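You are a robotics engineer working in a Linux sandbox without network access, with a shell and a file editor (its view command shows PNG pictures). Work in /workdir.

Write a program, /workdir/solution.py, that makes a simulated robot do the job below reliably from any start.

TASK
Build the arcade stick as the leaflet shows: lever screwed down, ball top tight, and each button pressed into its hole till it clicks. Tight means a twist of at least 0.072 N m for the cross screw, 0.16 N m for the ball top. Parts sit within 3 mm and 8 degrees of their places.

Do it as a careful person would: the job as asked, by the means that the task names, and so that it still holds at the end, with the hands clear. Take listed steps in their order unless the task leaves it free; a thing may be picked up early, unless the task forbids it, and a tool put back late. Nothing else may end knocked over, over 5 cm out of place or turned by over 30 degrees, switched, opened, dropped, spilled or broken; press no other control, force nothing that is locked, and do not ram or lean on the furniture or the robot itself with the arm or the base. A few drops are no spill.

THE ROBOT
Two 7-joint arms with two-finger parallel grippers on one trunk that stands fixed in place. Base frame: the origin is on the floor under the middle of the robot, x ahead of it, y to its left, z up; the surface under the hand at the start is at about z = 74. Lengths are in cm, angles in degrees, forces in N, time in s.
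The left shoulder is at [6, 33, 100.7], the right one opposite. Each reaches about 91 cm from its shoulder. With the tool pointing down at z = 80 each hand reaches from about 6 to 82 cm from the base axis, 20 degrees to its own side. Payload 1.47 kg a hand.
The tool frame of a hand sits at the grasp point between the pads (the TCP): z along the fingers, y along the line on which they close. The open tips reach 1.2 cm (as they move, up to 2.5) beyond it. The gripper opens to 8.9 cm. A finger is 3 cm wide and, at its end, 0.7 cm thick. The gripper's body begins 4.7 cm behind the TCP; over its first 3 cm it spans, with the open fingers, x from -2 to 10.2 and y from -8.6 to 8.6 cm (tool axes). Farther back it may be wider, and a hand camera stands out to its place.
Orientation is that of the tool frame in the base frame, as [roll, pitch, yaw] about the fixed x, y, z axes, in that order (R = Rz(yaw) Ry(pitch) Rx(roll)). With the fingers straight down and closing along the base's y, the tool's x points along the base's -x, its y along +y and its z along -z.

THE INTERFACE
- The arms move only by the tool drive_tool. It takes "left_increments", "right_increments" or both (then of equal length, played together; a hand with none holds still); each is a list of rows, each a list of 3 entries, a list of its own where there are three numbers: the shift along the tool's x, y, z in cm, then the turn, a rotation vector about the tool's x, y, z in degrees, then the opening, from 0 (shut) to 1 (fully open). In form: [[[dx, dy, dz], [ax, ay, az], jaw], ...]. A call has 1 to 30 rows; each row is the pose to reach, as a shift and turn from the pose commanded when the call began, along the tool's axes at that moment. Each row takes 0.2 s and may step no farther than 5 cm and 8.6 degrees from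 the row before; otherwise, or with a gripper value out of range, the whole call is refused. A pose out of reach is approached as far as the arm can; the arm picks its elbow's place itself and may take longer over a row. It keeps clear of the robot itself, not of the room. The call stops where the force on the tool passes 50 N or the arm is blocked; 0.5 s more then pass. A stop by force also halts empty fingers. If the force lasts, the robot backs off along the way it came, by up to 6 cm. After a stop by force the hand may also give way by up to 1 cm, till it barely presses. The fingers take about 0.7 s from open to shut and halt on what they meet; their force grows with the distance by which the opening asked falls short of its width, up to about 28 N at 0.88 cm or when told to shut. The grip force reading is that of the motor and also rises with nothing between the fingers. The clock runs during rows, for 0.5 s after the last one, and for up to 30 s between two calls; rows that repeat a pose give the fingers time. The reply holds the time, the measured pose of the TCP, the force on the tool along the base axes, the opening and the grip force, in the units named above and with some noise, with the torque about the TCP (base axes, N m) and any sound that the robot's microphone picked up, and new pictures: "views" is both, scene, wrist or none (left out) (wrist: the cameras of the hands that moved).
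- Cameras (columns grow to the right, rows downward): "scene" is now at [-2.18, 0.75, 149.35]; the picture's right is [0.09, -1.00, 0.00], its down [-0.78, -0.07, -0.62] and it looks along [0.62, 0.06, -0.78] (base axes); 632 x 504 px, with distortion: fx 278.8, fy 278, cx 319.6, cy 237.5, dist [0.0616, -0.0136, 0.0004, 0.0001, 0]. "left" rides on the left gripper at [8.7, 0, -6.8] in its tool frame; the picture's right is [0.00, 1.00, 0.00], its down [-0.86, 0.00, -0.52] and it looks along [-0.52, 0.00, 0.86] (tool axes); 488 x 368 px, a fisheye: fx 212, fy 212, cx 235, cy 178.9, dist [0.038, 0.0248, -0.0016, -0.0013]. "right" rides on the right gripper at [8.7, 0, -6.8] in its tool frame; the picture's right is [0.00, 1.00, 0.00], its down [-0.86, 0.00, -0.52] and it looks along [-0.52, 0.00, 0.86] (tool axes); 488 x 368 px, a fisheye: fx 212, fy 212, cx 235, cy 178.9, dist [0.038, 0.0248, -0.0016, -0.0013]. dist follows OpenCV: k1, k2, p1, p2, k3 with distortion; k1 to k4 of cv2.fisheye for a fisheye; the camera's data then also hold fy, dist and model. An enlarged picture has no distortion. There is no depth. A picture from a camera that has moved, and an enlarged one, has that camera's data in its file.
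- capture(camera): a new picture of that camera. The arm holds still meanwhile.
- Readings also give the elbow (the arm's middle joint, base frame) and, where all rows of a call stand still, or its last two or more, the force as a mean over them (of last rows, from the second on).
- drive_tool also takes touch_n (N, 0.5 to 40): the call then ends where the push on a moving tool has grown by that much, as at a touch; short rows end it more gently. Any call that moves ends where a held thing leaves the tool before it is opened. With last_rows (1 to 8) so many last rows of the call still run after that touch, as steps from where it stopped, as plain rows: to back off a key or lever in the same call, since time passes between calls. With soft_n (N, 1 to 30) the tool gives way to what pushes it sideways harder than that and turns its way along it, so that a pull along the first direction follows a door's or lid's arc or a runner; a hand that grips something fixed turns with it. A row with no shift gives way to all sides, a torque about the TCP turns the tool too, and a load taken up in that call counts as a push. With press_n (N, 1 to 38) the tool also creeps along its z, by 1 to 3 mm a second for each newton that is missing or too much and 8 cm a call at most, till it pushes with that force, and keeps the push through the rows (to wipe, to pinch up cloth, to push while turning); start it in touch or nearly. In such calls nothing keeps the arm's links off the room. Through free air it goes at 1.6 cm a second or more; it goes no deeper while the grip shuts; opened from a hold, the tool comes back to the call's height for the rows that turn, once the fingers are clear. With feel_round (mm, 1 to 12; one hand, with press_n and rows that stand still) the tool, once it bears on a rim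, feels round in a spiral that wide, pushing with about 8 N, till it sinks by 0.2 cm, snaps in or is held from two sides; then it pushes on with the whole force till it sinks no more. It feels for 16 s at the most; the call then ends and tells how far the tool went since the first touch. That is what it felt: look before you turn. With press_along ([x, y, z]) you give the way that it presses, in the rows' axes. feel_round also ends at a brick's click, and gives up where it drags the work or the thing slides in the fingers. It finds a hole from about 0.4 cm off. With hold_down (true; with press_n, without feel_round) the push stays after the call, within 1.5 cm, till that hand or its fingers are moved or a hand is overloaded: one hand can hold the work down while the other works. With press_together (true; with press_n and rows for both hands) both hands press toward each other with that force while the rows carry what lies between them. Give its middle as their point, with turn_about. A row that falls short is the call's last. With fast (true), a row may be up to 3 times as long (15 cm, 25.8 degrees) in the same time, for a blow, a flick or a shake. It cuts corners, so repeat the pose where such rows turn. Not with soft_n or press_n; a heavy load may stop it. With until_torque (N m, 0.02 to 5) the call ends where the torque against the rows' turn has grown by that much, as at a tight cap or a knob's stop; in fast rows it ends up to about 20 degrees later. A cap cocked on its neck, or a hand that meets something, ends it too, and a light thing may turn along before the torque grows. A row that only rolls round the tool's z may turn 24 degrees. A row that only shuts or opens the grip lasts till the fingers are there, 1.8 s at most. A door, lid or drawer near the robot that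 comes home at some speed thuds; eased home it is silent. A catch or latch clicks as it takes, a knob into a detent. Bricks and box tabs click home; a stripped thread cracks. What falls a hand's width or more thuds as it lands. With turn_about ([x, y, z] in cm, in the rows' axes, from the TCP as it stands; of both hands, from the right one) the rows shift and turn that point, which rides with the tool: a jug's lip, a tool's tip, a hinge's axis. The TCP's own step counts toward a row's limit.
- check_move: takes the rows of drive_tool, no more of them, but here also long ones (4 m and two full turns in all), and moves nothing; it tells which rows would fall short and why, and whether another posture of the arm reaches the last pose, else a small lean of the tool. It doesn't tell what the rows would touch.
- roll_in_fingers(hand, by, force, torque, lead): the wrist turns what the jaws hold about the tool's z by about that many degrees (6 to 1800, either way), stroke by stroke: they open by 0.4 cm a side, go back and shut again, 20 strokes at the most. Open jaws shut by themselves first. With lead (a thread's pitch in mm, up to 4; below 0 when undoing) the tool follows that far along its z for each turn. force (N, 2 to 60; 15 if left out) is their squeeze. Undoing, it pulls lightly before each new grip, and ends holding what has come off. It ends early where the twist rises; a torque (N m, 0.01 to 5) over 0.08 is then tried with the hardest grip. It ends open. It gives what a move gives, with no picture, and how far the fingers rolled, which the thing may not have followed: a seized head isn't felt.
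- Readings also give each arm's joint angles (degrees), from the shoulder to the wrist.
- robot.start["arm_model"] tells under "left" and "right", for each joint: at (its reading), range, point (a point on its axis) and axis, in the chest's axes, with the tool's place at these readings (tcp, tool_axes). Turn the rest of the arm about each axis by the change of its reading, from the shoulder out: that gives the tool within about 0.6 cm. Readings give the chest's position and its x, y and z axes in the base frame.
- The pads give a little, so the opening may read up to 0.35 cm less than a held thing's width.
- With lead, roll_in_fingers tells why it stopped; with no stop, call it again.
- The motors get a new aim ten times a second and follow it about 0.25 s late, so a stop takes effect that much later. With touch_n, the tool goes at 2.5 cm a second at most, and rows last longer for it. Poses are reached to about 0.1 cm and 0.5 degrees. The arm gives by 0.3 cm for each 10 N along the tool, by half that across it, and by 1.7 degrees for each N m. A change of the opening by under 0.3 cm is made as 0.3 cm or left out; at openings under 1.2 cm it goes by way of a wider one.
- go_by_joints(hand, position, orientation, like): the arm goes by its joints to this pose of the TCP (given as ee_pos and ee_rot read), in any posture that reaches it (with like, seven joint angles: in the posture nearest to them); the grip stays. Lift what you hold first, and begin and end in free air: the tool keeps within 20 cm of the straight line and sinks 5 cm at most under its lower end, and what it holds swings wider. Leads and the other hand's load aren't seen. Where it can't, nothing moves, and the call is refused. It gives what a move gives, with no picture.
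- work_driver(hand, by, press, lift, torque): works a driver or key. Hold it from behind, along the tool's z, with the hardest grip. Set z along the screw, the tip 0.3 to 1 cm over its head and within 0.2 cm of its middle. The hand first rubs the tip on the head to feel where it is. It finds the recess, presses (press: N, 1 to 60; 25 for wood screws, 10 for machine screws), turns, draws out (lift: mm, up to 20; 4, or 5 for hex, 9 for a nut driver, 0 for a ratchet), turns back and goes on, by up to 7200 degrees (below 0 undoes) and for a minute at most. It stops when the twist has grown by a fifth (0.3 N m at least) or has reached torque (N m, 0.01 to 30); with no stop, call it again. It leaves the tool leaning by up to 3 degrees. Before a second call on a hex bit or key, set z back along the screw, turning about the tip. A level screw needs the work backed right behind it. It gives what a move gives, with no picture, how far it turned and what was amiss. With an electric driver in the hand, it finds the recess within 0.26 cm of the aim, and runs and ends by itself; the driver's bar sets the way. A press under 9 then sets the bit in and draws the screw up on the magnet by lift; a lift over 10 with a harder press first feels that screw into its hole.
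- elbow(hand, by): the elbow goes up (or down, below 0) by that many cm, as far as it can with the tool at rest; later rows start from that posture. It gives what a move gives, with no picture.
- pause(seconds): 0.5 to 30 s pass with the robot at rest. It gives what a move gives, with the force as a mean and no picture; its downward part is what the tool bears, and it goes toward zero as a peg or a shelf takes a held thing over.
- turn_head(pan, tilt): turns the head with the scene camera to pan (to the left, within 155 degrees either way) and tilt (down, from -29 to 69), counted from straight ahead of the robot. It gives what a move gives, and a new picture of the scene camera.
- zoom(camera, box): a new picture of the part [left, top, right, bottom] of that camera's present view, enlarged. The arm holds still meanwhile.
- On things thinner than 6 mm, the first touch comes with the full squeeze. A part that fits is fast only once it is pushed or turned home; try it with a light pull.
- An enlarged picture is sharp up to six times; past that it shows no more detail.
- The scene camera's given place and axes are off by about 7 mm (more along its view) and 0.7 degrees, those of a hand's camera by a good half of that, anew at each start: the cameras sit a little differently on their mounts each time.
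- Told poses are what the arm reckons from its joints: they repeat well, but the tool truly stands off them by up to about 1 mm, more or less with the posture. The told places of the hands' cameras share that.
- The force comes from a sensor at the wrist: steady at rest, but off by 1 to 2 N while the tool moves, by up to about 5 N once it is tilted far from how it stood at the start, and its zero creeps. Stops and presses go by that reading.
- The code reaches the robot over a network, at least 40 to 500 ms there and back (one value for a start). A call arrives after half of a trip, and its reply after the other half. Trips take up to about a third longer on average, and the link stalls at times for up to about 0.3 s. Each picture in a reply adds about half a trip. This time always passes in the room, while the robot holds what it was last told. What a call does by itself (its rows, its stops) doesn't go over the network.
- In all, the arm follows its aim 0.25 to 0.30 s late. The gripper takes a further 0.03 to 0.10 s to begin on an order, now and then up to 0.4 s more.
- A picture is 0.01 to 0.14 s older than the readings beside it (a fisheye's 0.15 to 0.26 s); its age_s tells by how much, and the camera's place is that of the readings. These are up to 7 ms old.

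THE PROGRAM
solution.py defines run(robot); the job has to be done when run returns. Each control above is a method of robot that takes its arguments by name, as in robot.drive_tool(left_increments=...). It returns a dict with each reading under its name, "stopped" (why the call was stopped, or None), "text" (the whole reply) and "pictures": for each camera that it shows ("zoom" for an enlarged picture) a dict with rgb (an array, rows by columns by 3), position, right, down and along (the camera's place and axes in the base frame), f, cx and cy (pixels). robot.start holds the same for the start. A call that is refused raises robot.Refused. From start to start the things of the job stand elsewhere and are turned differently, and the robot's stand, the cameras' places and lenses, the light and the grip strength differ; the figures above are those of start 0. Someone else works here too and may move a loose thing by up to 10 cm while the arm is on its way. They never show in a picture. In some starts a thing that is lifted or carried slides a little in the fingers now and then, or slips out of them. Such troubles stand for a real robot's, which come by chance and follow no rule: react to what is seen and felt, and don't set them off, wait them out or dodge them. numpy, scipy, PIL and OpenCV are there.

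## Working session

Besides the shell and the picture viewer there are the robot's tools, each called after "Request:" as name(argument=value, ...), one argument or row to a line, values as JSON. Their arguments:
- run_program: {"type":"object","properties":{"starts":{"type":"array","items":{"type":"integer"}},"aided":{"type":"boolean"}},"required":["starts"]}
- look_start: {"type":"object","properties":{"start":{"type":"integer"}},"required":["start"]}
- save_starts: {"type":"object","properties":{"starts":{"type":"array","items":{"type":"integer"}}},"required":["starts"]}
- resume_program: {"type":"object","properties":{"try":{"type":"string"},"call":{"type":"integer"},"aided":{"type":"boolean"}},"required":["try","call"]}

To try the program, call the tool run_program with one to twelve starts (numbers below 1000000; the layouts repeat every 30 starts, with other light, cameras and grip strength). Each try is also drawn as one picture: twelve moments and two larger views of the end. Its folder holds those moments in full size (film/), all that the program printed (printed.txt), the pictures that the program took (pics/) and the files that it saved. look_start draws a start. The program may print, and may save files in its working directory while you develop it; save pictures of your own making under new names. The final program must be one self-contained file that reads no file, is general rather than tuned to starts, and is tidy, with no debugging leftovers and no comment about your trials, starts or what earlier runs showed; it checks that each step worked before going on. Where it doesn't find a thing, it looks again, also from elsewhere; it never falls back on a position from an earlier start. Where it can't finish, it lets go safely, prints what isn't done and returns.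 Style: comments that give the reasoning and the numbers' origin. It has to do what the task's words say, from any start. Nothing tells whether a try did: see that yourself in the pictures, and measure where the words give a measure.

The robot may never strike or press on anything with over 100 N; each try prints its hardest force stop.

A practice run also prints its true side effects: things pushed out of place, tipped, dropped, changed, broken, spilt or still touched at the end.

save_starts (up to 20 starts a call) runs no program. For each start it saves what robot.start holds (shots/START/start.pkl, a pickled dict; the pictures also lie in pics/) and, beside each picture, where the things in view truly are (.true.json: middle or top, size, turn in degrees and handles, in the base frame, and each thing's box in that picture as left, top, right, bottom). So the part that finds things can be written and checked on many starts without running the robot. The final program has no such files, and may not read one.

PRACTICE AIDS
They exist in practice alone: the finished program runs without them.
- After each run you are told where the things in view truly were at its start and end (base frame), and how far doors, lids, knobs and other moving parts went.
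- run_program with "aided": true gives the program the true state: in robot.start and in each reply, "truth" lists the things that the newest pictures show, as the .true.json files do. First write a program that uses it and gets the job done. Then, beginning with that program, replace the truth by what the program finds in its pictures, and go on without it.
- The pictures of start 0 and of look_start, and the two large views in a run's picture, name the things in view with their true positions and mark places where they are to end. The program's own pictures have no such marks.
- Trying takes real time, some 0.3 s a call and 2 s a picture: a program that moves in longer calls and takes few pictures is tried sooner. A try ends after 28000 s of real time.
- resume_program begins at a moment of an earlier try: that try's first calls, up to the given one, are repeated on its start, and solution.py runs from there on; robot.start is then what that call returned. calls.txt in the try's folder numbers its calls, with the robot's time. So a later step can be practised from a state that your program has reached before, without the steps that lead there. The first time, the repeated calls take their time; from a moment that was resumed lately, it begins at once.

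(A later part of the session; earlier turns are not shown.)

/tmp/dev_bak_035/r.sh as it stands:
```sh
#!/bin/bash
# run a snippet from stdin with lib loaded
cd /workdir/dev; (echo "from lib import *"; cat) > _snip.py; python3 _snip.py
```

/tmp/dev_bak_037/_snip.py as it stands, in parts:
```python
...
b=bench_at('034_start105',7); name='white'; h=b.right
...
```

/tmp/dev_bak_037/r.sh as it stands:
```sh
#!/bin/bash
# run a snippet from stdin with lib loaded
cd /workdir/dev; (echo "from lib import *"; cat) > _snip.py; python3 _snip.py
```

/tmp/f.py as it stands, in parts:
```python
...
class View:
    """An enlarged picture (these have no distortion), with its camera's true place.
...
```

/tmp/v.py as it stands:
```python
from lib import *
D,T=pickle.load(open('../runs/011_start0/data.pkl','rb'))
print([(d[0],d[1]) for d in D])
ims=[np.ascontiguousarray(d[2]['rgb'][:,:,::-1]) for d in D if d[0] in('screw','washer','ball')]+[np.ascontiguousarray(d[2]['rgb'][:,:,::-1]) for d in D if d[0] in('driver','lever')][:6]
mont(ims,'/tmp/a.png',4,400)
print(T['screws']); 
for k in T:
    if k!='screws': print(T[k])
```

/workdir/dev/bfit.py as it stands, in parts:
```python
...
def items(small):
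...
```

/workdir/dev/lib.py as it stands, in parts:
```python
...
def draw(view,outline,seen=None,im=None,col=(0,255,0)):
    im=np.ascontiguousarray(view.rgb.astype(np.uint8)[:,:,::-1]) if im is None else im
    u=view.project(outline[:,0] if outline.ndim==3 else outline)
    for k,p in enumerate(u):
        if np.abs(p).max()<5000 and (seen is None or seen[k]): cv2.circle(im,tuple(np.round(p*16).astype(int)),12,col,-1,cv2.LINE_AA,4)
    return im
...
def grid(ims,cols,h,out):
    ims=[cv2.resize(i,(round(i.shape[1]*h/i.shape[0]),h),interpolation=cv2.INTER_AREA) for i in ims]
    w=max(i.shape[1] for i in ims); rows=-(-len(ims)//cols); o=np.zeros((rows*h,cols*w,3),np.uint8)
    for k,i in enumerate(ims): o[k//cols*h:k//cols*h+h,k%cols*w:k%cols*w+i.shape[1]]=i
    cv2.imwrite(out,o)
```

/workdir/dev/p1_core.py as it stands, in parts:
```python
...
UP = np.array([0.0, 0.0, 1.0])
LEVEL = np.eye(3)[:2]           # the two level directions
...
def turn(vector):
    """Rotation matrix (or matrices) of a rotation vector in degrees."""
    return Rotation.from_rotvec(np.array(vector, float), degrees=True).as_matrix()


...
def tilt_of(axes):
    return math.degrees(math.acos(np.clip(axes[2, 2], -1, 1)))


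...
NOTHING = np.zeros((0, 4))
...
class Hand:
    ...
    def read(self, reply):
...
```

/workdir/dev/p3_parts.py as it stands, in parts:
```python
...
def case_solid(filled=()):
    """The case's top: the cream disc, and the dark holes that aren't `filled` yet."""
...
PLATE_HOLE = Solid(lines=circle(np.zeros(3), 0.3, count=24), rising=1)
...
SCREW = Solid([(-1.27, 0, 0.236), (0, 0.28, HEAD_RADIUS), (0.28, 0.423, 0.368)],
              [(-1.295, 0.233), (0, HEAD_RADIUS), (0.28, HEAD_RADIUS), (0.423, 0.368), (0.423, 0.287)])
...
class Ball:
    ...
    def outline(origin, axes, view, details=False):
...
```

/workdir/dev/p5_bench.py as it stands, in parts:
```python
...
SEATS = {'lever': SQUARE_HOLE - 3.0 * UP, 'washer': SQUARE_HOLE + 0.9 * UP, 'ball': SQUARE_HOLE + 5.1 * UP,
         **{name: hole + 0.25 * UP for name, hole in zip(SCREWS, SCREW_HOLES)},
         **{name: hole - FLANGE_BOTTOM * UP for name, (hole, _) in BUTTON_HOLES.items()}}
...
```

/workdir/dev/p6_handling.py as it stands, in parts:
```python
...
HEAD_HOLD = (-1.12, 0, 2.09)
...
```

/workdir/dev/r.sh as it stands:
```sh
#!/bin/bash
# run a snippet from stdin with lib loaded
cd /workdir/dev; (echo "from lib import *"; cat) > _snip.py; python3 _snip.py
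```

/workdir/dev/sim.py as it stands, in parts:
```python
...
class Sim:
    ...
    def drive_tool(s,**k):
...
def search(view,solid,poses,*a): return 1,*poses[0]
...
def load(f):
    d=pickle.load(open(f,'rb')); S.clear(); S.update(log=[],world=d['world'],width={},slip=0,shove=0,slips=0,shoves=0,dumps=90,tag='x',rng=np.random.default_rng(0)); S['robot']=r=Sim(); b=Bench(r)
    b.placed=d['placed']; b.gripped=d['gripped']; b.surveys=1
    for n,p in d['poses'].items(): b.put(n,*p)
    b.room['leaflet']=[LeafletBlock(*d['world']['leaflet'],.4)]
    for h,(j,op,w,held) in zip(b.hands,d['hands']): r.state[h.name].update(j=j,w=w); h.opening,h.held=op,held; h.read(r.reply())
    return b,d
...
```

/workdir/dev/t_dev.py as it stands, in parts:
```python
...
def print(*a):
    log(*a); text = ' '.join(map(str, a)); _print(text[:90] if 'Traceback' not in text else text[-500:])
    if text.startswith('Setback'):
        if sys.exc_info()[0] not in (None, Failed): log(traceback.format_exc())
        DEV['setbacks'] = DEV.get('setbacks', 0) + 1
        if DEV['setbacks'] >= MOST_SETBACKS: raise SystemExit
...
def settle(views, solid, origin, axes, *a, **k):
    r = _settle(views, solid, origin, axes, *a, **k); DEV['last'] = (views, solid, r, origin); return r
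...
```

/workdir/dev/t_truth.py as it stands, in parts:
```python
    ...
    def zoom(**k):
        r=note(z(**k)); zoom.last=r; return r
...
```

Request:
run_program(
  starts=[237,234,226],
  aided=true,
)

```text
start 237: the program ran to its end; ended at 1443 s after 712 calls; force stops 0; side effects: none; picture: runs/044_start237/film.png
truly, at the start (base frame, cm): arcade stick case middle [53.7, 1.2, 76.6], turned -15.0 degrees; joystick lever middle [86.0, 31.2, 77.7], turned -26.0 degrees; dust washer middle [64.7, 24.9, 76.9], turned -87.0 degrees; ball top middle [69.2, 40.9, 75.7], turned -14.0 degrees; pink push button middle [74.4, -26.2, 75.6], turned 52.0 degrees; white push button middle [62.2, -27.4, 75.6], turned -73.0 degrees; green push button middle [63.5, -20.7, 75.6], turned -108.0 degrees; blue push button middle [46.9, -15.9, 75.6], turned -102.0 degrees; red push button middle [74.5, 0.5, 75.6], turned 157.0 degrees; grey push button middle [71.0, -15.5, 75.6], turned 119.0 degrees; orange push button middle [74.2, 17.8, 75.6], turned 37.0 degrees; yellow push button middle [54.5, -16.9, 75.6], turned 175.0 degrees; electric cross screwdriver middle [47.1, 30.6, 89.9], turned -117.0 degrees; way bar (green end pushed in: it drives in; red: o middle [46.7, 30.8, 84.8], slid to 0.5 (shut -0.5, open 0.5); electric cross screwdriver shaft middle [47.2, 30.6, 79.5], turned to -0.0 degrees (shut 0.0, open 360.0); tool block middle [47.2, 30.6, 77.5], turned -117.0 degrees
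truly, at the end (base frame, cm): arcade stick case middle [53.7, 1.2, 76.6], turned -15.0 degrees; joystick lever middle [46.0, 3.4, 79.9], turned -15.0 degrees; dust washer middle [46.0, 3.4, 80.0], turned -87.0 degrees; ball top middle [46.0, 3.4, 84.3], turned -37.0 degrees; pink push button middle [62.3, -4.0, 78.4], turned 82.0 degrees; white push button middle [58.3, 6.6, 78.4], turned -33.0 degrees; green push button middle [63.8, 0.1, 78.4], turned -107.0 degrees; blue push button middle [53.8, -3.0, 78.4], turned -77.0 degrees; red push button middle [55.6, 1.1, 78.4], turned 159.0 degrees; grey push button middle [62.6, 5.4, 78.4], turned 118.0 degrees; orange push button middle [58.2, -2.9, 78.4], turned -20.0 degrees; yellow push button middle [59.8, 1.2, 78.4], turned -171.0 degrees; electric cross screwdriver middle [47.3, 30.4, 89.9], turned -117.0 degrees; way bar (green end pushed in: it drives in; red: o middle [46.8, 30.7, 84.9], slid to 0.5 (shut -0.5, open 0.5); electric cross screwdriver shaft middle [47.2, 30.6, 79.5], turned to -4679.5 degrees (shut 0.0, open 360.0); tool block middle [47.2, 30.6, 77.5], turned -117.0 degrees
truly, parts that move: way bar (green end pushed in: it drives in; red: o slides from -5 (shut) to 5 (open) mm: 5 at the start, 5 to 5 on the way, 5 at the end; electric cross screwdriver shaft turns from 0 (shut) to 360 (open) degrees: -0 at the start, -4679.5 to -0 on the way, -4679.5 at the end
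The arcade stick is built.

start 234: the program ran to its end; ended at 1569 s after 803 calls; force stops 0; side effects: none; picture: runs/044_start234/film.png
truly, at the start (base frame, cm): arcade stick case middle [59.9, 7.9, 76.6], turned 84.0 degrees; joystick lever middle [60.1, 35.6, 77.7], turned -69.0 degrees; dust washer middle [70.0, 35.9, 76.9], turned -90.0 degrees; ball top middle [76.1, 35.9, 75.7], turned 104.0 degrees; pink push button middle [81.8, -24.0, 75.6], turned -63.0 degrees; white push button middle [50.3, -12.4, 75.6], turned 101.0 degrees; green push button middle [55.2, -34.3, 75.6], turned 69.0 degrees; blue push button middle [57.9, -20.6, 75.6], turned 43.0 degrees; red push button middle [46.9, -29.2, 75.6], turned -175.0 degrees; grey push button middle [43.2, -14.1, 75.6], turned 92.0 degrees; orange push button middle [63.7, -13.3, 75.6], turned 115.0 degrees; yellow push button middle [70.1, -17.8, 75.6], turned -49.0 degrees; electric cross screwdriver middle [45.8, 41.3, 89.9], turned -101.0 degrees; way bar (green end pushed in: it drives in; red: o middle [45.4, 41.4, 84.8], slid to 0.5 (shut -0.5, open 0.5); electric cross screwdriver shaft middle [45.9, 41.3, 79.5], turned to -0.0 degrees (shut 0.0, open 360.0); tool block middle [45.9, 41.3, 77.5], turned -101.0 degrees
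truly, at the end (base frame, cm): arcade stick case middle [59.2, 8.4, 76.6], turned 81.0 degrees; joystick lever middle [57.8, 0.5, 79.9], turned -99.0 degrees; dust washer middle [57.8, 0.5, 80.0], turned -100.0 degrees; cross screw middle [61.1, -0.1, 79.0], turned 70.0 degrees; ball top middle [57.8, 0.5, 84.3], turned 86.0 degrees; pink push button middle [63.5, 17.5, 78.4], turned -26.0 degrees; white push button middle [53.3, 12.5, 78.4], turned 122.0 degrees; green push button middle [59.2, 18.6, 78.4], turned 112.0 degrees; blue push button middle [63.3, 9.0, 78.4], turned 46.0 degrees; red push button middle [59.1, 10.3, 78.4], turned -137.0 degrees; grey push button middle [54.1, 16.9, 78.4], turned 51.0 degrees; orange push button middle [62.8, 13.3, 78.4], turned 135.0 degrees; yellow push button middle [58.5, 14.4, 78.4], turned 63.0 degrees; electric cross screwdriver middle [45.9, 41.1, 89.9], turned -100.0 degrees; way bar (green end pushed in: it drives in; red: o middle [45.3, 41.2, 84.9], slid to 0.5 (shut -0.5, open 0.5); electric cross screwdriver shaft middle [45.8, 41.2, 79.5], turned to -4667.8 degrees (shut 0.0, open 360.0)
truly, parts that move: way bar (green end pushed in: it drives in; red: o slides from -5 (shut) to 5 (open) mm: 5 at the start, 5 to 5 on the way, 5 at the end; electric cross screwdriver shaft turns from 0 (shut) to 360 (open) degrees: -0 at the start, -4667.8 to -0 on the way, -4667.8 at the end
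Setback: the lever is not where it was.
The arcade stick is built.

start 226: the program ran to its end; ended at 1249 s after 760 calls; force stops 0; side effects: none; picture: runs/044_start226/film.png
truly, at the start (base frame, cm): arcade stick case middle [62.5, -2.0, 76.6], turned -90.0 degrees; joystick lever middle [55.4, 19.1, 77.7], turned -178.0 degrees; dust washer middle [81.9, 23.8, 76.9], turned -53.0 degrees; ball top middle [72.7, 39.1, 75.7], turned 21.0 degrees; pink push button middle [62.0, -24.6, 75.6], turned -2.0 degrees; white push button middle [66.4, -34.4, 75.6], turned 131.0 degrees; green push button middle [42.8, 0.1, 75.6], turned -41.0 degrees; blue push button middle [46.6, 10.5, 75.6], turned 169.0 degrees; red push button middle [75.5, -31.2, 75.6], turned -147.0 degrees; grey push button middle [42.3, -18.9, 75.6], turned -45.0 degrees; orange push button middle [76.7, 4.0, 75.6], turned -12.0 degrees; yellow push button middle [46.7, -33.0, 75.6], turned 73.0 degrees; electric cross screwdriver middle [56.8, 35.9, 89.9], turned -117.0 degrees; way bar (green end pushed in: it drives in; red: o middle [56.4, 36.1, 84.8], slid to 0.5 (shut -0.5, open 0.5); electric cross screwdriver shaft middle [56.9, 35.8, 79.5], turned to -0.0 degrees (shut 0.0, open 360.0); tool block middle [56.9, 35.8, 77.5], turned -117.0 degrees
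truly, at the end (base frame, cm): arcade stick case middle [60.2, -1.2, 76.6], turned -88.0 degrees; joystick lever middle [60.0, 6.9, 79.9], turned -88.0 degrees; dust washer middle [60.1, 6.9, 80.0], turned -79.0 degrees; cross screw middle [63.4, 7.0, 79.0], turned 65.0 degrees; ball top middle [60.0, 6.9, 84.3], turned -4.0 degrees; pink push button middle [57.8, -10.9, 78.4], turned 2.0 degrees; white push button middle [66.8, -4.0, 78.4], turned 167.0 degrees; green push button middle [62.2, -11.2, 78.4], turned -7.0 degrees; blue push button middle [56.3, -2.6, 78.4], turned 141.0 degrees; red push button middle [60.7, -3.0, 78.4], turned -85.0 degrees; grey push button middle [66.9, -8.5, 78.4], turned 14.0 degrees; orange push button middle [57.7, -6.7, 78.4], turned 4.0 degrees; yellow push button middle [62.1, -7.0, 78.4], turned 30.0 degrees; electric cross screwdriver middle [57.0, 35.5, 89.9], turned -116.0 degrees; way bar (green end pushed in: it drives in; red: o middle [56.4, 35.9, 84.9], slid to 0.5 (shut -0.5, open 0.5); electric cross screwdriver shaft middle [56.8, 35.8, 79.5], turned to -4706.8 degrees (shut 0.0, open 360.0)
truly, parts that move: way bar (green end pushed in: it drives in; red: o slides from -5 (shut) to 5 (open) mm: 5 at the start, 5 to 5 on the way, 5 at the end; electric cross screwdriver shaft turns from 0 (shut) to 360 (open) degrees: -0 at the start, -4706.8 to -0 on the way, -4706.8 at the end
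Setback: the green is not where it was.
The arcade stick is built.
```

```bash
cd /workdir; grep -E "screw|lower" runs/044_start237/log.txt | sed -n 1,40p | cut -c1-170; sed -n 296,366p runs/043_start237/calls.txt | awk '{printf "%s:%s:%s ", $1,$2,substr($4,1,5)}'; cd dev; cat > /tmp/t.py <<'P'
import json
from fake import *
st=pickle.load(open('/workdir/runs/044_start237/s03.pkl','rb'))
op,e,m,held=st['hands'][0]; print(e)
def view_of(run,n,e=e,m=m,width=0.87):
    d=json.load(open(f'/workdir/runs/{run}/pics/{n:03d}_zoom.json')); d['rgb']=cv2.imread(f'/workdir/runs/{run}/pics/{n:03d}_zoom.png')[:,:,::-1]
    v=View(d,e); A=v.told_axes@m[1].T; v.tool=(v.told_eye-A@m[0],A,width); v.load=NOTHING; return v
ims=[]
for n in (307,321,336,350):
    v=view_of('043_start237',n); p,A,_=v.tool
    best=[]
    for sl in range(-40,41,5):
        ax=A@turn([0,-sl,0])@np.diag([1,-1,-1.]); o=p+A@HEAD_HOLD-ax@[0,0,.15]
        s,o,ax=search(v,SCREW,[(o,ax)],.5,.025,np.array([A[:,1]/8,UP]))
        o,ax,q=settle([v],SCREW,o,ax,[.12*A[:,0],.05*A[:,1],.08*A[:,2]],[3*A[:,1],.7*A[:,0]],(.06,.04,.025),.15*UP)
        z=A.T@ax[:,2]; best.append((round(s,2),round(q,2),round(math.degrees(math.atan2(z[0],-z[2]))),((o+ax@[0,0,.15]-p)@A).round(2),o,ax))
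    best.sort(key=lambda b:-b[1]); print(n,'tool',p,'tilt',round(tilt_of(-A),1),[b[:4] for b in best[:3]])
    out,seen,_=SCREW.outline(*best[0][4:],v,True); ims.append(draw(v,out,seen))
grid(ims,4,340,'/tmp/o.png')
P
./r.sh < /tmp/t.py
```

```text
[119 223s]  inspect first screw [84.33  9.4  74.35] False #4 q 0.94 err [22.07 22.76  0.94] tilt 0.0/80
[127 239s]  inspect first screw [65.23 35.5  74.35] True #6 q 0.42 err [0.14 0.07 0.06] tilt 80.0/80
[127 239s]  inspect second screw [84.33  9.4  74.35] False #8 q 0.42 err [0.14 0.07 0.06] tilt 80.0/80
[127 239s]  inspect second screw [ 92.28 -21.47  74.35] False #10 q 0.42 err [0.14 0.07 0.06] tilt 80.0/80
[135 255s]  inspect second screw [48.03 18.1  74.35] True #12 q 0.50 err [0.1  0.11 0.1 ] tilt 80.0/80
[147 286s]   lower touch off [ 0.06 -0.08  0.31] F [-0.1 -0.7 -0.2]
[171 337s]   lower free off [ 0.02 -0.03  0.04] F [ 0.3  0.  -1.3]
[176 345s] STEP set_screw_in first screw (real 319)
[183 362s]  sight l first screw #18 q 0.69 err [0.15 0.16 0.08] tilt 80.0/80
[185 368s]   lower touch off [-0.02 -0.01  0.23] F [-0.2 -0.7  0.3]
[186 370s]  grip first screw l lean 0 reach 58 w 0.88 at [63.61 34.76 76.66]
[201 397s]  held first screw #20 q 0.79 hold [-1.1   0.03  2.14] z [-0.01 -0.01 -1.  ] err [0.11 0.11 0.13] tilt 0.6/1
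[205 406s]  held first screw #21 q 0.81 hold [-1.06 -0.03  2.15] z [-0.02 -0.01 -1.  ] err [ 0.02 -0.01  0.05] tilt 0.3/1
[214 418s]   lower free off [ 0.04 -0.02  0.07] F [-0.3 -0.5 -0.2]
[219 426s]  seat first screw True h 0.45 #23 q 0.77 err [-0.04  0.05  0.04] tilt 0.0/0
[219 426s] STEP set_screw_in second screw (real 397)
[226 444s]  sight r second screw #24 q 0.69 err [-0.    0.06  0.1 ] tilt 80.0/80
[228 449s]   lower touch off [-0.01  0.01  0.13] F [ 0.2 -0.2  0.5]
[229 451s]  grip second screw r lean 0 reach 66 w 0.88 at [48.68 17.46 76.58]
[244 480s]  held second screw #26 q 0.78 hold [-1.14 -0.    2.07] z [-0.01  0.01 -1.  ] err [-0.02  0.13  0.07] tilt 1.4/2
[248 485s]  held second screw #27 q 0.83 hold [-1.11 -0.01  2.07] z [-0.01  0.02 -1.  ] err [0.   0.08 0.02] tilt 0.5/1
[257 498s]   lower free off [ 0.03 -0.    0.06] F [ 0.5  0.  -0.1]
[262 506s]  seat second screw True h 0.49 #29 q 0.82 err [-0.04 -0.02  0.06] tilt 0.0/0
[262 506s] STEP drive_screw first screw (real 475)
[287 575s] STEP drive_screw second screw (real 556)
[315 648s]   lower free off [-0.02 -0.13  0.14] F [ 0.  -0.7 -0.7]
[336 685s]   lower touch off [-0.01 -0.05  1.03] F [-0.2 -0.1  0.2]
[343 699s] STEP screw_ball_on ball (real 708)
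[374 760s]   lower touch off [0.03 0.03 0.23] F [ 0.6 -0.6  0.6]
[402 913s]   lower free off [-0.03 -0.    0.04] F [0.9 0.3 0.3]
[410 928s]   lower touch off [0.02 0.04 0.53] F [0.9 0.4 0.9]
[434 970s]   lower free off [ 0.01  0.01 -0.09] F [0.8 0.6 0.1]
[442 984s]   lower touch off [-0.    0.02  0.52] F [1.2 0.5 1.1]
[467 1035s]   lower free off [-0.01  0.01 -0.03] F [-0.5 -0.6 -0.7]
[475 1049s]   lower touch off [0.06 0.   0.56] F [ 0.3 -0.7  0.4]
[499 1094s]   lower touch off [-0.05  0.02  0.47] F [0.8 0.1 0.3]
[511 1110s]   lower touch off [ 0.02 -0.03  0.53] F [1.  0.2 0. ]
[523 1125s]   lower touch off [-0.07 -0.02  0.48] F [ 0.9 -0.1  0.3]
[535 1141s]   lower free off [-0.01  0.04  0.03] F [1.  0.2 0.4]
[543 1156s]   lower touch off [0.09 0.02 0.54] F [1.3 0.3 0.9]
296:535.7:zoom 297:537.5:pause 298:538.1:zoom 299:539.6:drive 300:541.2:drive 301:544.3:drive 302:545.7:drive 303:546.1:check 304:547.3:drive 305:548.7:pause 306:549.2:zoom 307:550.0:check 308:551.3:drive 309:552.7:pause 310:553.2:zoom 311:554.9:pause 312:555.3:zoom 313:556.8:drive 314:558.2:drive 315:561.2:drive 316:563.2:drive 317:565.0:drive 318:567.4:drive 319:568.8:pause 320:569.3:zoom 321:570.1:check 322:572.6:drive 323:574.0:pause 324:574.5:zoom 325:576.1:pause 326:576.7:zoom 327:579.6:drive 328:580.0:check 329:585.3:drive 330:587.4:go_by 331:587.9:zoom 332:588.5:zoom 333:589.2:zoom 334:590.0:check 335:592.1:drive 336:593.6:pause 337:594.0:zoom 338:594.7:check 339:597.5:drive 340:599.0:pause 341:599.5:zoom 342:600.1:check 343:602.8:drive 344:604.2:pause 345:604.7:zoom 346:605.4:check 347:608.1:drive 348:609.5:pause 349:610.0:zoom 350:610.6:check 351:612.7:drive 352:614.1:pause 353:614.5:zoom 354:615.2:check 355:619.0:drive 356:620.4:pause 357:620.8:zoom 358:621.7:check 359:624.9:drive 360:626.4:pause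 361:626.8:zoom 362:627.5:check 363:630.8:drive 364:632.3:pause 365:632.7:zoom 366:633.4:check [ 0.126  0.123  0.132 -0.027 -0.06   0.289]
307 tool [47.906  7.182 85.738] tilt 0.7 [(0.49, 0.82, -1, array([-1.09,  0.04,  2.18])), (0.57, 0.82, -1, array([-1.08,  0.04,  2.17])), (0.53, 0.81, 1, array([-1.13,  0.04,  2.21]))]
321 tool [47.936  6.887 85.817] tilt 1.9 [(0.49, 0.8, -1, array([-1.09,  0.03,  2.18])), (0.57, 0.79, -1, array([-1.08,  0.03,  2.18])), (0.51, 0.79, 2, array([-1.16,  0.03,  2.24]))]
336 tool [47.945  6.848 85.815] tilt 1.8 [(0.5, 0.78, -1, array([-1.08,  0.03,  2.18])), (0.56, 0.77, 0, array([-1.1 ,  0.03,  2.19])), (0.51, 0.76, 2, array([-1.15,  0.03,  2.22]))]
350 tool [47.998  6.853 85.815] tilt 1.9 [(0.57, 0.81, 0, array([-1.08,  0.03,  2.18])), (0.49, 0.8, -1, array([-1.08,  0.03,  2.18])), (0.51, 0.78, 2, array([-1.15,  0.03,  2.22]))]
```

```bash
cd /workdir; sed -n 240,330p runs/043_start237/calls.txt | awk '{printf "%s:%s:%s ", $1,$2,substr($4,1,5)}'; cd dev; python3 - <<'P'
s=open('/tmp/t.py').read(); i=s.index('ims=[]')
open('/tmp/v.py','w').write(s[:i])
P
cat /tmp/v.py > /tmp/t2.py; cat >> /tmp/t2.py <<'P'
ims=[]
true=np.array([46.94,6.67,79.45]); R=turn(-15*UP)
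for n,nc in ((313,311),(327,325),(342,340),(357,355)):
    v=view_of('043_start237',nc)
    sol=case_solid(['lever']); _,o,A=search(v,sol,[(np.array([53.7,1.2,79.2]),R)],1,.05); o,A,q=settle([v],sol,o,A,np.diag([.15,.15,.05]),[2*UP],(.3,.15,.07))
    v=view_of('043_start237',n)
    _,h,_=search(v,PLATE_HOLE,[(true,R)],.5,.02); h,_,share=settle([v],PLATE_HOLE,h,R,.1*LEVEL,[],(.05,.03))
    print(n,'tool',v.tool[0],'hole',h,round(share,2),'by case',o+A@SEATS['first screw'],round(q,2))
    out,seen,_=PLATE_HOLE.outline(h,R,v,True); ims.append(draw(v,out,seen))
grid(ims,4,340,'/tmp/o.png')
P
./r.sh < /tmp/t2.py
```

```text
240:452.5:drive 241:453.9:pause 242:454.4:zoom 243:456.0:drive 244:459.6:drive 245:461.6:drive 246:464.3:drive 247:464.9:check 248:470.2:drive 249:471.6:pause 250:472.1:zoom 251:472.9:check 252:477.3:drive 253:478.6:drive 254:479.8:drive 255:481.6:drive 256:484.2:drive 257:485.4:drive 258:486.8:drive 259:488.4:pause 260:489.0:zoom 261:489.8:check 262:495.4:drive 263:497.0:pause 264:497.5:zoom 265:498.2:check 266:499.4:drive 267:500.9:pause 268:501.3:zoom 269:503.1:pause 270:503.6:zoom 271:505.0:drive 272:506.5:drive 273:509.6:drive 274:511.0:drive 275:511.5:check 276:512.7:drive 277:514.2:pause 278:514.6:zoom 279:515.4:check 280:516.6:drive 281:518.1:pause 282:518.5:zoom 283:520.2:pause 284:520.7:zoom 285:522.1:drive 286:523.6:drive 287:526.7:drive 288:528.2:drive 289:528.7:check 290:530.0:drive 291:531.4:pause 292:531.9:zoom 293:532.6:check 294:533.7:drive 295:535.3:pause 296:535.7:zoom 297:537.5:pause 298:538.1:zoom 299:539.6:drive 300:541.2:drive 301:544.3:drive 302:545.7:drive 303:546.1:check 304:547.3:drive 305:548.7:pause 306:549.2:zoom 307:550.0:check 308:551.3:drive 309:552.7:pause 310:553.2:zoom 311:554.9:pause 312:555.3:zoom 313:556.8:drive 314:558.2:drive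 315:561.2:drive 316:563.2:drive 317:565.0:drive 318:567.4:drive 319:568.8:pause 320:569.3:zoom 321:570.1:check 322:572.6:drive 323:574.0:pause 324:574.5:zoom 325:576.1:pause 326:576.7:zoom 327:579.6:drive 328:580.0:check 329:585.3:drive 330:587.4:go_by [ 0.126  0.123  0.132 -0.027 -0.06   0.289]
313 tool [47.073  6.721 84.876] hole [46.852  6.655 79.45 ] 0.58 by case [46.862  6.643 79.504] 0.98
327 tool [47.163  6.746 84.95 ] hole [46.836  6.636 79.45 ] 0.62 by case [46.852  6.62  79.519] 0.98
342 tool [47.092  6.66  84.944] hole [46.862  6.652 79.45 ] 0.71 by case [46.849  6.648 79.495] 0.98
357 tool [47.12   6.741 84.883] hole [46.88   6.664 79.45 ] 0.71 by case [46.874  6.635 79.505] 0.98
```

```bash
cd /workdir; cat > solution.py <<'P'
def run(robot):
    s=robot.start
    print(s['text'][:900])
    r=robot.capture(camera='left')
    t=r['truth']; t=t['things'] if isinstance(t,dict) else t
    for x in t:
        if x['name'] in('cross screw','joystick lever'): print({k:v for k,v in x.items() if k!='box'})
    robot.zoom(camera='left',box=[180,100,290,210])
P
```

```text
(no output)
```

Request:
resume_program(
  try="043_start237",
  call=315,
  aided=true,
)

```text
start 237: the program ran to its end; ended at 563 s after 2 calls; force stops 0; side effects: stick screw1 is still touched; picture: runs/045_start237/film.png
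truly, at the start (base frame, cm): arcade stick case middle [53.7, 1.2, 76.6], turned -15.0 degrees; joystick lever middle [86.0, 31.2, 77.7], turned -26.0 degrees; dust washer middle [64.7, 24.9, 76.9], turned -87.0 degrees; ball top middle [69.2, 40.9, 75.7], turned -14.0 degrees; pink push button middle [74.4, -26.2, 75.6], turned 52.0 degrees; white push button middle [62.2, -27.4, 75.6], turned -73.0 degrees; green push button middle [63.5, -20.7, 75.6], turned -108.0 degrees; blue push button middle [46.9, -15.9, 75.6], turned -102.0 degrees; red push button middle [74.5, 0.5, 75.6], turned 157.0 degrees; grey push button middle [71.0, -15.5, 75.6], turned 119.0 degrees; orange push button middle [74.2, 17.8, 75.6], turned 37.0 degrees; yellow push button middle [54.5, -16.9, 75.6], turned 175.0 degrees; electric cross screwdriver middle [47.1, 30.6, 89.9], turned -117.0 degrees; way bar (green end pushed in: it drives in; red: o middle [46.7, 30.8, 84.8], slid to 0.5 (shut -0.5, open 0.5); electric cross screwdriver shaft middle [47.2, 30.6, 79.5], turned to -0.0 degrees (shut 0.0, open 360.0); tool block middle [47.2, 30.6, 77.5], turned -117.0 degrees
truly, at the end (base frame, cm): arcade stick case middle [53.7, 1.2, 76.6], turned -15.0 degrees; joystick lever middle [46.0, 3.4, 79.9], turned -16.0 degrees; dust washer middle [64.7, 24.9, 76.9], turned -87.0 degrees; cross screw middle [47.2, 18.3, 74.3], turned 91.0 degrees; cross screw middle [46.9, 6.7, 79.8], turned -149.0 degrees; ball top middle [64.2, 41.5, 75.6], turned 111.0 degrees; pink push button middle [74.4, -26.2, 75.6], turned 52.0 degrees; white push button middle [62.2, -27.4, 75.6], turned -73.0 degrees; green push button middle [63.5, -20.7, 75.6], turned -108.0 degrees; blue push button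 middle [46.9, -15.9, 75.6], turned -102.0 degrees; red push button middle [74.5, 0.5, 75.6], turned 157.0 degrees; grey push button middle [71.0, -15.5, 75.6], turned 119.0 degrees; orange push button middle [74.2, 17.8, 75.6], turned 37.0 degrees; yellow push button middle [54.5, -16.9, 75.6], turned 175.0 degrees; way bar (green end pushed in: it drives in; red: o middle [46.7, 30.8, 84.8], slid to 0.5 (shut -0.5, open 0.5); tool block middle [47.2, 30.6, 77.5], turned -117.0 degrees
truly, parts that move: way bar (green end pushed in: it drives in; red: o slides from -5 (shut) to 5 (open) mm: 5 at the start, 5 to 5 on the way, 5 at the end; electric cross screwdriver shaft turns from 0 (shut) to 360 (open) degrees: -0 at the start, -0 to -0 on the way, -0 at the end
clock: 561.2
left_ee_pos: [47.99, 6.84, 82.62]
left_ee_rot: [-178.1, 0.1, 14.4]
left_force: [-0.2, -0.5, 0.5]
left_wrist_torque: [0.1, -0.03, 0.01]
left_width: 0.88
left_finger_force: 28.1
left_joint angles: [46.3, 17.3, -14.5, 120.3, 4.3, 44.5, 43.6]
left_elbow: [16.31, 24.11, 127.21]
right_ee_pos: [28.04, -46.71, 108.0]
right_ee_rot: [179.8, 0.1, -32.0]
right_force: [0.6, -0.1, 0.1]
right_wrist_torque: [0.01, 0.06, -0.01]
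right_width: 8.88
right_finger_force: 0.1
right_joint angles: [-40.7, -43.1, 5.7, 134.2, 3.7, 88.8, -4.5]
right_elbow: [-5.9, -22.1, 125.71]
left joints allow a turn about the tool's z of: [230.0, -170.0]
chest position: [-0.0, -0.01, 100.69]
chest axes: [[1.0, 0.0, 0.0], [0.0, 1.0, 0.0], [0.0, 0.0, 1.0]]
head pan, tilt: [0.4, 52.4]
{'name': 'joystick lever', 'centre': [46.0, 3.4, 79.9], 'size': [4.4, 8.8, 7.4], 'yaw': -16.0, 'tilt': 0, 'foot_top_z': [76.2, 83.6]}
{'name': 'cross screw', 'centre': [47.2, 18.3, 74.3], 'size': [0.9, 0.9, 1.8], 'yaw': 91.0, 'tilt': 80, 'foot_top_z': [73.6, 75.1]}
{'name': 'cross screw', 'centre': [46.9, 6.7, 79.8], 'size': [0.9, 0.9, 1.8], 'yaw': -149.0, 'tilt': 1, 'foot_top_z': [78.9, 80.7]}
```

Request:
resume_program(
  try="043_start237",
  call=273,
  aided=true,
)

```text
start 237: the program ran to its end; ended at 511 s after 2 calls; force stops 0; side effects: stick screw1 is still touched; picture: runs/046_start237/film.png
truly, at the start (base frame, cm): arcade stick case middle [53.7, 1.2, 76.6], turned -15.0 degrees; joystick lever middle [86.0, 31.2, 77.7], turned -26.0 degrees; dust washer middle [64.7, 24.9, 76.9], turned -87.0 degrees; ball top middle [69.2, 40.9, 75.7], turned -14.0 degrees; pink push button middle [74.4, -26.2, 75.6], turned 52.0 degrees; white push button middle [62.2, -27.4, 75.6], turned -73.0 degrees; green push button middle [63.5, -20.7, 75.6], turned -108.0 degrees; blue push button middle [46.9, -15.9, 75.6], turned -102.0 degrees; red push button middle [74.5, 0.5, 75.6], turned 157.0 degrees; grey push button middle [71.0, -15.5, 75.6], turned 119.0 degrees; orange push button middle [74.2, 17.8, 75.6], turned 37.0 degrees; yellow push button middle [54.5, -16.9, 75.6], turned 175.0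 degrees; electric cross screwdriver middle [47.1, 30.6, 89.9], turned -117.0 degrees; way bar (green end pushed in: it drives in; red: o middle [46.7, 30.8, 84.8], slid to 0.5 (shut -0.5, open 0.5); electric cross screwdriver shaft middle [47.2, 30.6, 79.5], turned to -0.0 degrees (shut 0.0, open 360.0); tool block middle [47.2, 30.6, 77.5], turned -117.0 degrees
truly, at the end (base frame, cm): arcade stick case middle [53.7, 1.2, 76.6], turned -15.0 degrees; joystick lever middle [46.0, 3.4, 79.9], turned -16.0 degrees; dust washer middle [64.7, 24.9, 76.9], turned -87.0 degrees; cross screw middle [47.2, 18.3, 74.3], turned 91.0 degrees; cross screw middle [47.0, 6.6, 80.1], turned -149.0 degrees; ball top middle [64.2, 41.5, 75.6], turned 111.0 degrees; pink push button middle [74.4, -26.2, 75.6], turned 52.0 degrees; white push button middle [62.2, -27.4, 75.6], turned -73.0 degrees; green push button middle [63.5, -20.7, 75.6], turned -108.0 degrees; blue push button middle [46.9, -15.9, 75.6], turned -102.0 degrees; red push button middle [74.5, 0.5, 75.6], turned 157.0 degrees; grey push button middle [71.0, -15.5, 75.6], turned 119.0 degrees; orange push button middle [74.2, 17.8, 75.6], turned 37.0 degrees; yellow push button middle [54.5, -16.9, 75.6], turned 175.0 degrees; way bar (green end pushed in: it drives in; red: o middle [46.7, 30.8, 84.8], slid to 0.5 (shut -0.5, open 0.5); tool block middle [47.2, 30.6, 77.5], turned -117.0 degrees
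truly, parts that move: way bar (green end pushed in: it drives in; red: o slides from -5 (shut) to 5 (open) mm: 5 at the start, 5 to 5 on the way, 5 at the end; electric cross screwdriver shaft turns from 0 (shut) to 360 (open) degrees: -0 at the start, -0 to -0 on the way, -0 at the end
clock: 509.6
left_ee_pos: [48.08, 6.81, 82.94]
left_ee_rot: [-177.6, 0.0, 14.4]
left_force: [-0.3, -0.2, 0.8]
left_wrist_torque: [0.06, -0.04, 0.0]
left_width: 0.88
left_finger_force: 28.1
left_joint angles: [47.9, 17.4, -16.1, 119.6, 4.3, 45.5, 43.7]
left_elbow: [16.21, 23.91, 127.21]
right_ee_pos: [28.04, -46.71, 108.0]
right_ee_rot: [179.8, 0.1, -32.0]
right_force: [0.7, -0.1, 0.0]
right_wrist_torque: [0.01, 0.08, -0.02]
right_width: 8.88
right_finger_force: 0.1
right_joint angles: [-40.7, -43.1, 5.7, 134.2, 3.7, 88.8, -4.5]
right_elbow: [-5.9, -22.1, 125.71]
left joints allow a turn about the tool's z of: [230.0, -170.0]
chest position: [-0.0, -0.01, 100.69]
chest axes: [[1.0, 0.0, 0.0], [0.0, 1.0, 0.0], [0.0, 0.0, 1.0]]
head pan, tilt: [0.4, 52.4]
stopped in row 10 (left hand): the force on the tool changed by as much as was asked; the commanded pose now lies on the row's line, as f
{'name': 'joystick lever', 'centre': [46.0, 3.4, 79.9], 'size': [4.4, 8.8, 7.4], 'yaw': -16.0, 'tilt': 0, 'foot_top_z': [76.2, 83.6]}
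{'name': 'cross screw', 'centre': [47.2, 18.3, 74.3], 'size': [0.9, 0.9, 1.8], 'yaw': 91.0, 'tilt': 80, 'foot_top_z': [73.6, 75.1]}
{'name': 'cross screw', 'centre': [47.0, 6.6, 80.1], 'size': [0.9, 0.9, 1.8], 'yaw': -149.0, 'tilt': 1, 'foot_top_z': [79.2, 81.0]}
```

Request:
resume_program(
  try="043_start237",
  call=316,
  aided=true,
)

```text
start 237: the program ran to its end; ended at 565 s after 2 calls; force stops 0; side effects: none; picture: runs/047_start237/film.png
truly, at the start (base frame, cm): arcade stick case middle [53.7, 1.2, 76.6], turned -15.0 degrees; joystick lever middle [86.0, 31.2, 77.7], turned -26.0 degrees; dust washer middle [64.7, 24.9, 76.9], turned -87.0 degrees; ball top middle [69.2, 40.9, 75.7], turned -14.0 degrees; pink push button middle [74.4, -26.2, 75.6], turned 52.0 degrees; white push button middle [62.2, -27.4, 75.6], turned -73.0 degrees; green push button middle [63.5, -20.7, 75.6], turned -108.0 degrees; blue push button middle [46.9, -15.9, 75.6], turned -102.0 degrees; red push button middle [74.5, 0.5, 75.6], turned 157.0 degrees; grey push button middle [71.0, -15.5, 75.6], turned 119.0 degrees; orange push button middle [74.2, 17.8, 75.6], turned 37.0 degrees; yellow push button middle [54.5, -16.9, 75.6], turned 175.0 degrees; electric cross screwdriver middle [47.1, 30.6, 89.9], turned -117.0 degrees; way bar (green end pushed in: it drives in; red: o middle [46.7, 30.8, 84.8], slid to 0.5 (shut -0.5, open 0.5); electric cross screwdriver shaft middle [47.2, 30.6, 79.5], turned to -0.0 degrees (shut 0.0, open 360.0); tool block middle [47.2, 30.6, 77.5], turned -117.0 degrees
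truly, at the end (base frame, cm): arcade stick case middle [53.7, 1.2, 76.6], turned -15.0 degrees; joystick lever middle [46.0, 3.4, 79.9], turned -16.0 degrees; dust washer middle [64.7, 24.9, 76.9], turned -87.0 degrees; cross screw middle [47.2, 18.3, 74.3], turned 91.0 degrees; cross screw middle [48.5, 6.7, 79.8], turned -59.0 degrees; ball top middle [64.2, 41.5, 75.6], turned 111.0 degrees; pink push button middle [74.4, -26.2, 75.6], turned 52.0 degrees; white push button middle [62.2, -27.4, 75.6], turned -73.0 degrees; green push button middle [63.5, -20.7, 75.6], turned -108.0 degrees; blue push button middle [46.9, -15.9, 75.6], turned -102.0 degrees; red push button middle [74.5, 0.5, 75.6], turned 157.0 degrees; grey push button middle [71.0, -15.5, 75.6], turned 119.0 degrees; orange push button middle [74.2, 17.8, 75.6], turned 37.0 degrees; yellow push button middle [54.5, -16.9, 75.6], turned 175.0 degrees; tool block middle [47.2, 30.6, 77.5], turned -117.0 degrees; screw holder middle [64.7, 23.5, 75.6], turned -87.0 degrees
truly, parts that move: way bar (green end pushed in: it drives in; red: o slides from -5 (shut) to 5 (open) mm: 5 at the start, 5 to 5 on the way, 5 at the end; electric cross screwdriver shaft turns from 0 (shut) to 360 (open) degrees: -0 at the start, -0 to -0 on the way, -0 at the end
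clock: 563.2
left_ee_pos: [47.99, 6.85, 82.61]
left_ee_rot: [-178.1, 0.1, 14.4]
left_force: [-0.1, -0.5, 0.3]
left_mean force: [-0.18, -0.55, 0.45]
left_wrist_torque: [0.08, 0.0, 0.01]
left_width: 1.8
left_finger_force: 0.1
left_joint angles: [46.3, 17.2, -14.5, 120.3, 4.3, 44.5, 43.6]
left_elbow: [16.31, 24.11, 127.21]
right_ee_pos: [28.05, -46.72, 107.99]
right_ee_rot: [179.8, 0.1, -32.0]
right_force: [0.7, -0.2, 0.0]
right_mean force: [0.59, -0.16, 0.03]
right_wrist_torque: [0.02, 0.07, -0.01]
right_width: 8.88
right_finger_force: 0.0
right_joint angles: [-40.7, -43.1, 5.7, 134.2, 3.7, 88.8, -4.5]
right_elbow: [-5.9, -22.09, 125.7]
left joints allow a turn about the tool's z of: [230.0, -170.0]
chest position: [-0.0, -0.01, 100.69]
chest axes: [[1.0, 0.0, 0.0], [0.0, 1.0, 0.0], [0.0, 0.0, 1.0]]
head pan, tilt: [0.4, 52.4]
{'name': 'joystick lever', 'centre': [46.0, 3.4, 79.9], 'size': [4.4, 8.8, 7.4], 'yaw': -16.0, 'tilt': 0, 'foot_top_z': [76.2, 83.6]}
{'name': 'cross screw', 'centre': [47.2, 18.3, 74.3], 'size': [0.9, 0.9, 1.8], 'yaw': 91.0, 'tilt': 80, 'foot_top_z': [73.6, 75.1]}
{'name': 'cross screw', 'centre': [48.5, 6.7, 79.8], 'size': [0.9, 0.9, 1.8], 'yaw': -59.0, 'tilt': 80, 'foot_top_z': [79.1, 80.6]}
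```

```bash
cd /workdir; cat > solution.py <<'P'
def show(tag,robot,r):
    c=robot.capture(camera='left')
    t=c['truth']; t=t['things'] if isinstance(t,dict) else t
    print(tag,r['left_ee_pos'],r['left_force'],r['left_width'],r['left_finger_force'],str(r['stopped'])[:30],[(x['centre'],x['tilt']) for x in t if x['name']=='cross screw' and x['centre'][2]>78])
def run(robot):
    show('start',robot,robot.start)
    for k in range(6):
        r=robot.drive_tool(left_increments=[[[0,0,0.08],[0,0,0],0]]*3)
        show('down',robot,r)
        if r['left_force'][2]>4: break
    r=robot.drive_tool(left_increments=[[[0,0,-0.1],[0,0,0],0]]*3); show('up',robot,r)
    r=robot.drive_tool(left_increments=[[[0,0,0],[0,0,0],1.78/8.88]]*4); show('open',robot,r)
P
```

```text
(no output)
```

Request:
resume_program(
  try="043_start237",
  call=315,
  aided=true,
)

```text
start 237: the program ran to its end; ended at 581 s after 17 calls; force stops 0; side effects: stick lever is still touched; picture: runs/048_start237/film.png
truly, at the start (base frame, cm): arcade stick case middle [53.7, 1.2, 76.6], turned -15.0 degrees; joystick lever middle [86.0, 31.2, 77.7], turned -26.0 degrees; dust washer middle [64.7, 24.9, 76.9], turned -87.0 degrees; ball top middle [69.2, 40.9, 75.7], turned -14.0 degrees; pink push button middle [74.4, -26.2, 75.6], turned 52.0 degrees; white push button middle [62.2, -27.4, 75.6], turned -73.0 degrees; green push button middle [63.5, -20.7, 75.6], turned -108.0 degrees; blue push button middle [46.9, -15.9, 75.6], turned -102.0 degrees; red push button middle [74.5, 0.5, 75.6], turned 157.0 degrees; grey push button middle [71.0, -15.5, 75.6], turned 119.0 degrees; orange push button middle [74.2, 17.8, 75.6], turned 37.0 degrees; yellow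 push button middle [54.5, -16.9, 75.6], turned 175.0 degrees; electric cross screwdriver middle [47.1, 30.6, 89.9], turned -117.0 degrees; way bar (green end pushed in: it drives in; red: o middle [46.7, 30.8, 84.8], slid to 0.5 (shut -0.5, open 0.5); electric cross screwdriver shaft middle [47.2, 30.6, 79.5], turned to -0.0 degrees (shut 0.0, open 360.0); tool block middle [47.2, 30.6, 77.5], turned -117.0 degrees
truly, at the end (base frame, cm): arcade stick case middle [53.8, 1.2, 76.6], turned -15.0 degrees; joystick lever middle [46.0, 3.3, 79.9], turned -15.0 degrees; dust washer middle [64.7, 24.9, 76.9], turned -87.0 degrees; cross screw middle [47.2, 18.3, 74.3], turned 91.0 degrees; cross screw middle [46.8, 6.7, 79.5], turned -153.0 degrees; ball top middle [64.2, 41.5, 75.6], turned 111.0 degrees; pink push button middle [74.4, -26.2, 75.6], turned 52.0 degrees; white push button middle [62.2, -27.4, 75.6], turned -73.0 degrees; green push button middle [63.5, -20.7, 75.6], turned -108.0 degrees; blue push button middle [46.9, -15.9, 75.6], turned -102.0 degrees; red push button middle [74.5, 0.5, 75.6], turned 157.0 degrees; grey push button middle [71.0, -15.5, 75.6], turned 119.0 degrees; orange push button middle [74.2, 17.8, 75.6], turned 37.0 degrees; yellow push button middle [54.5, -16.9, 75.6], turned 175.0 degrees; way bar (green end pushed in: it drives in; red: o middle [46.7, 30.8, 84.8], slid to 0.5 (shut -0.5, open 0.5); tool block middle [47.2, 30.6, 77.5], turned -117.0 degrees
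truly, parts that move: way bar (green end pushed in: it drives in; red: o slides from -5 (shut) to 5 (open) mm: 5 at the start, 5 to 5 on the way, 5 at the end; electric cross screwdriver shaft turns from 0 (shut) to 360 (open) degrees: -0 at the start, -0 to -0 on the way, -0 at the end
start [47.99, 6.84, 82.62] [-0.2, -0.5, 0.5] 0.88 28.1 None [([46.9, 6.7, 79.8], 1)]
down [48.0, 6.84, 82.53] [-0.4, -0.5, 0.6] 0.88 28.7 None [([46.9, 6.7, 79.7], 1)]
down [47.97, 6.85, 82.43] [-0.1, -0.2, -0.1] 0.88 28.1 None [([46.9, 6.6, 79.6], 1)]
down [47.97, 6.87, 82.27] [-0.2, 0.4, -1.1] 0.88 27.5 None [([46.8, 6.7, 79.5], 0)]
down [47.97, 6.87, 82.27] [-0.4, 0.3, 0.0] 0.88 28.7 None [([46.8, 6.7, 79.5], 0)]
down [47.97, 6.86, 82.26] [-1.2, 0.6, 3.1] 0.88 27.9 None [([46.8, 6.7, 79.5], 0)]
down [47.97, 6.86, 82.26] [-0.6, 0.3, 3.1] 0.88 28.3 None [([46.8, 6.7, 79.5], 0)]
up [47.97, 6.86, 82.26] [-0.6, 0.2, 3.2] 0.88 27.6 None [([46.8, 6.7, 79.5], 0)]
open [47.96, 6.85, 82.16] [0.1, 0.1, 0.8] 1.8 0.0 None [([46.8, 6.7, 79.5], 0)]
```

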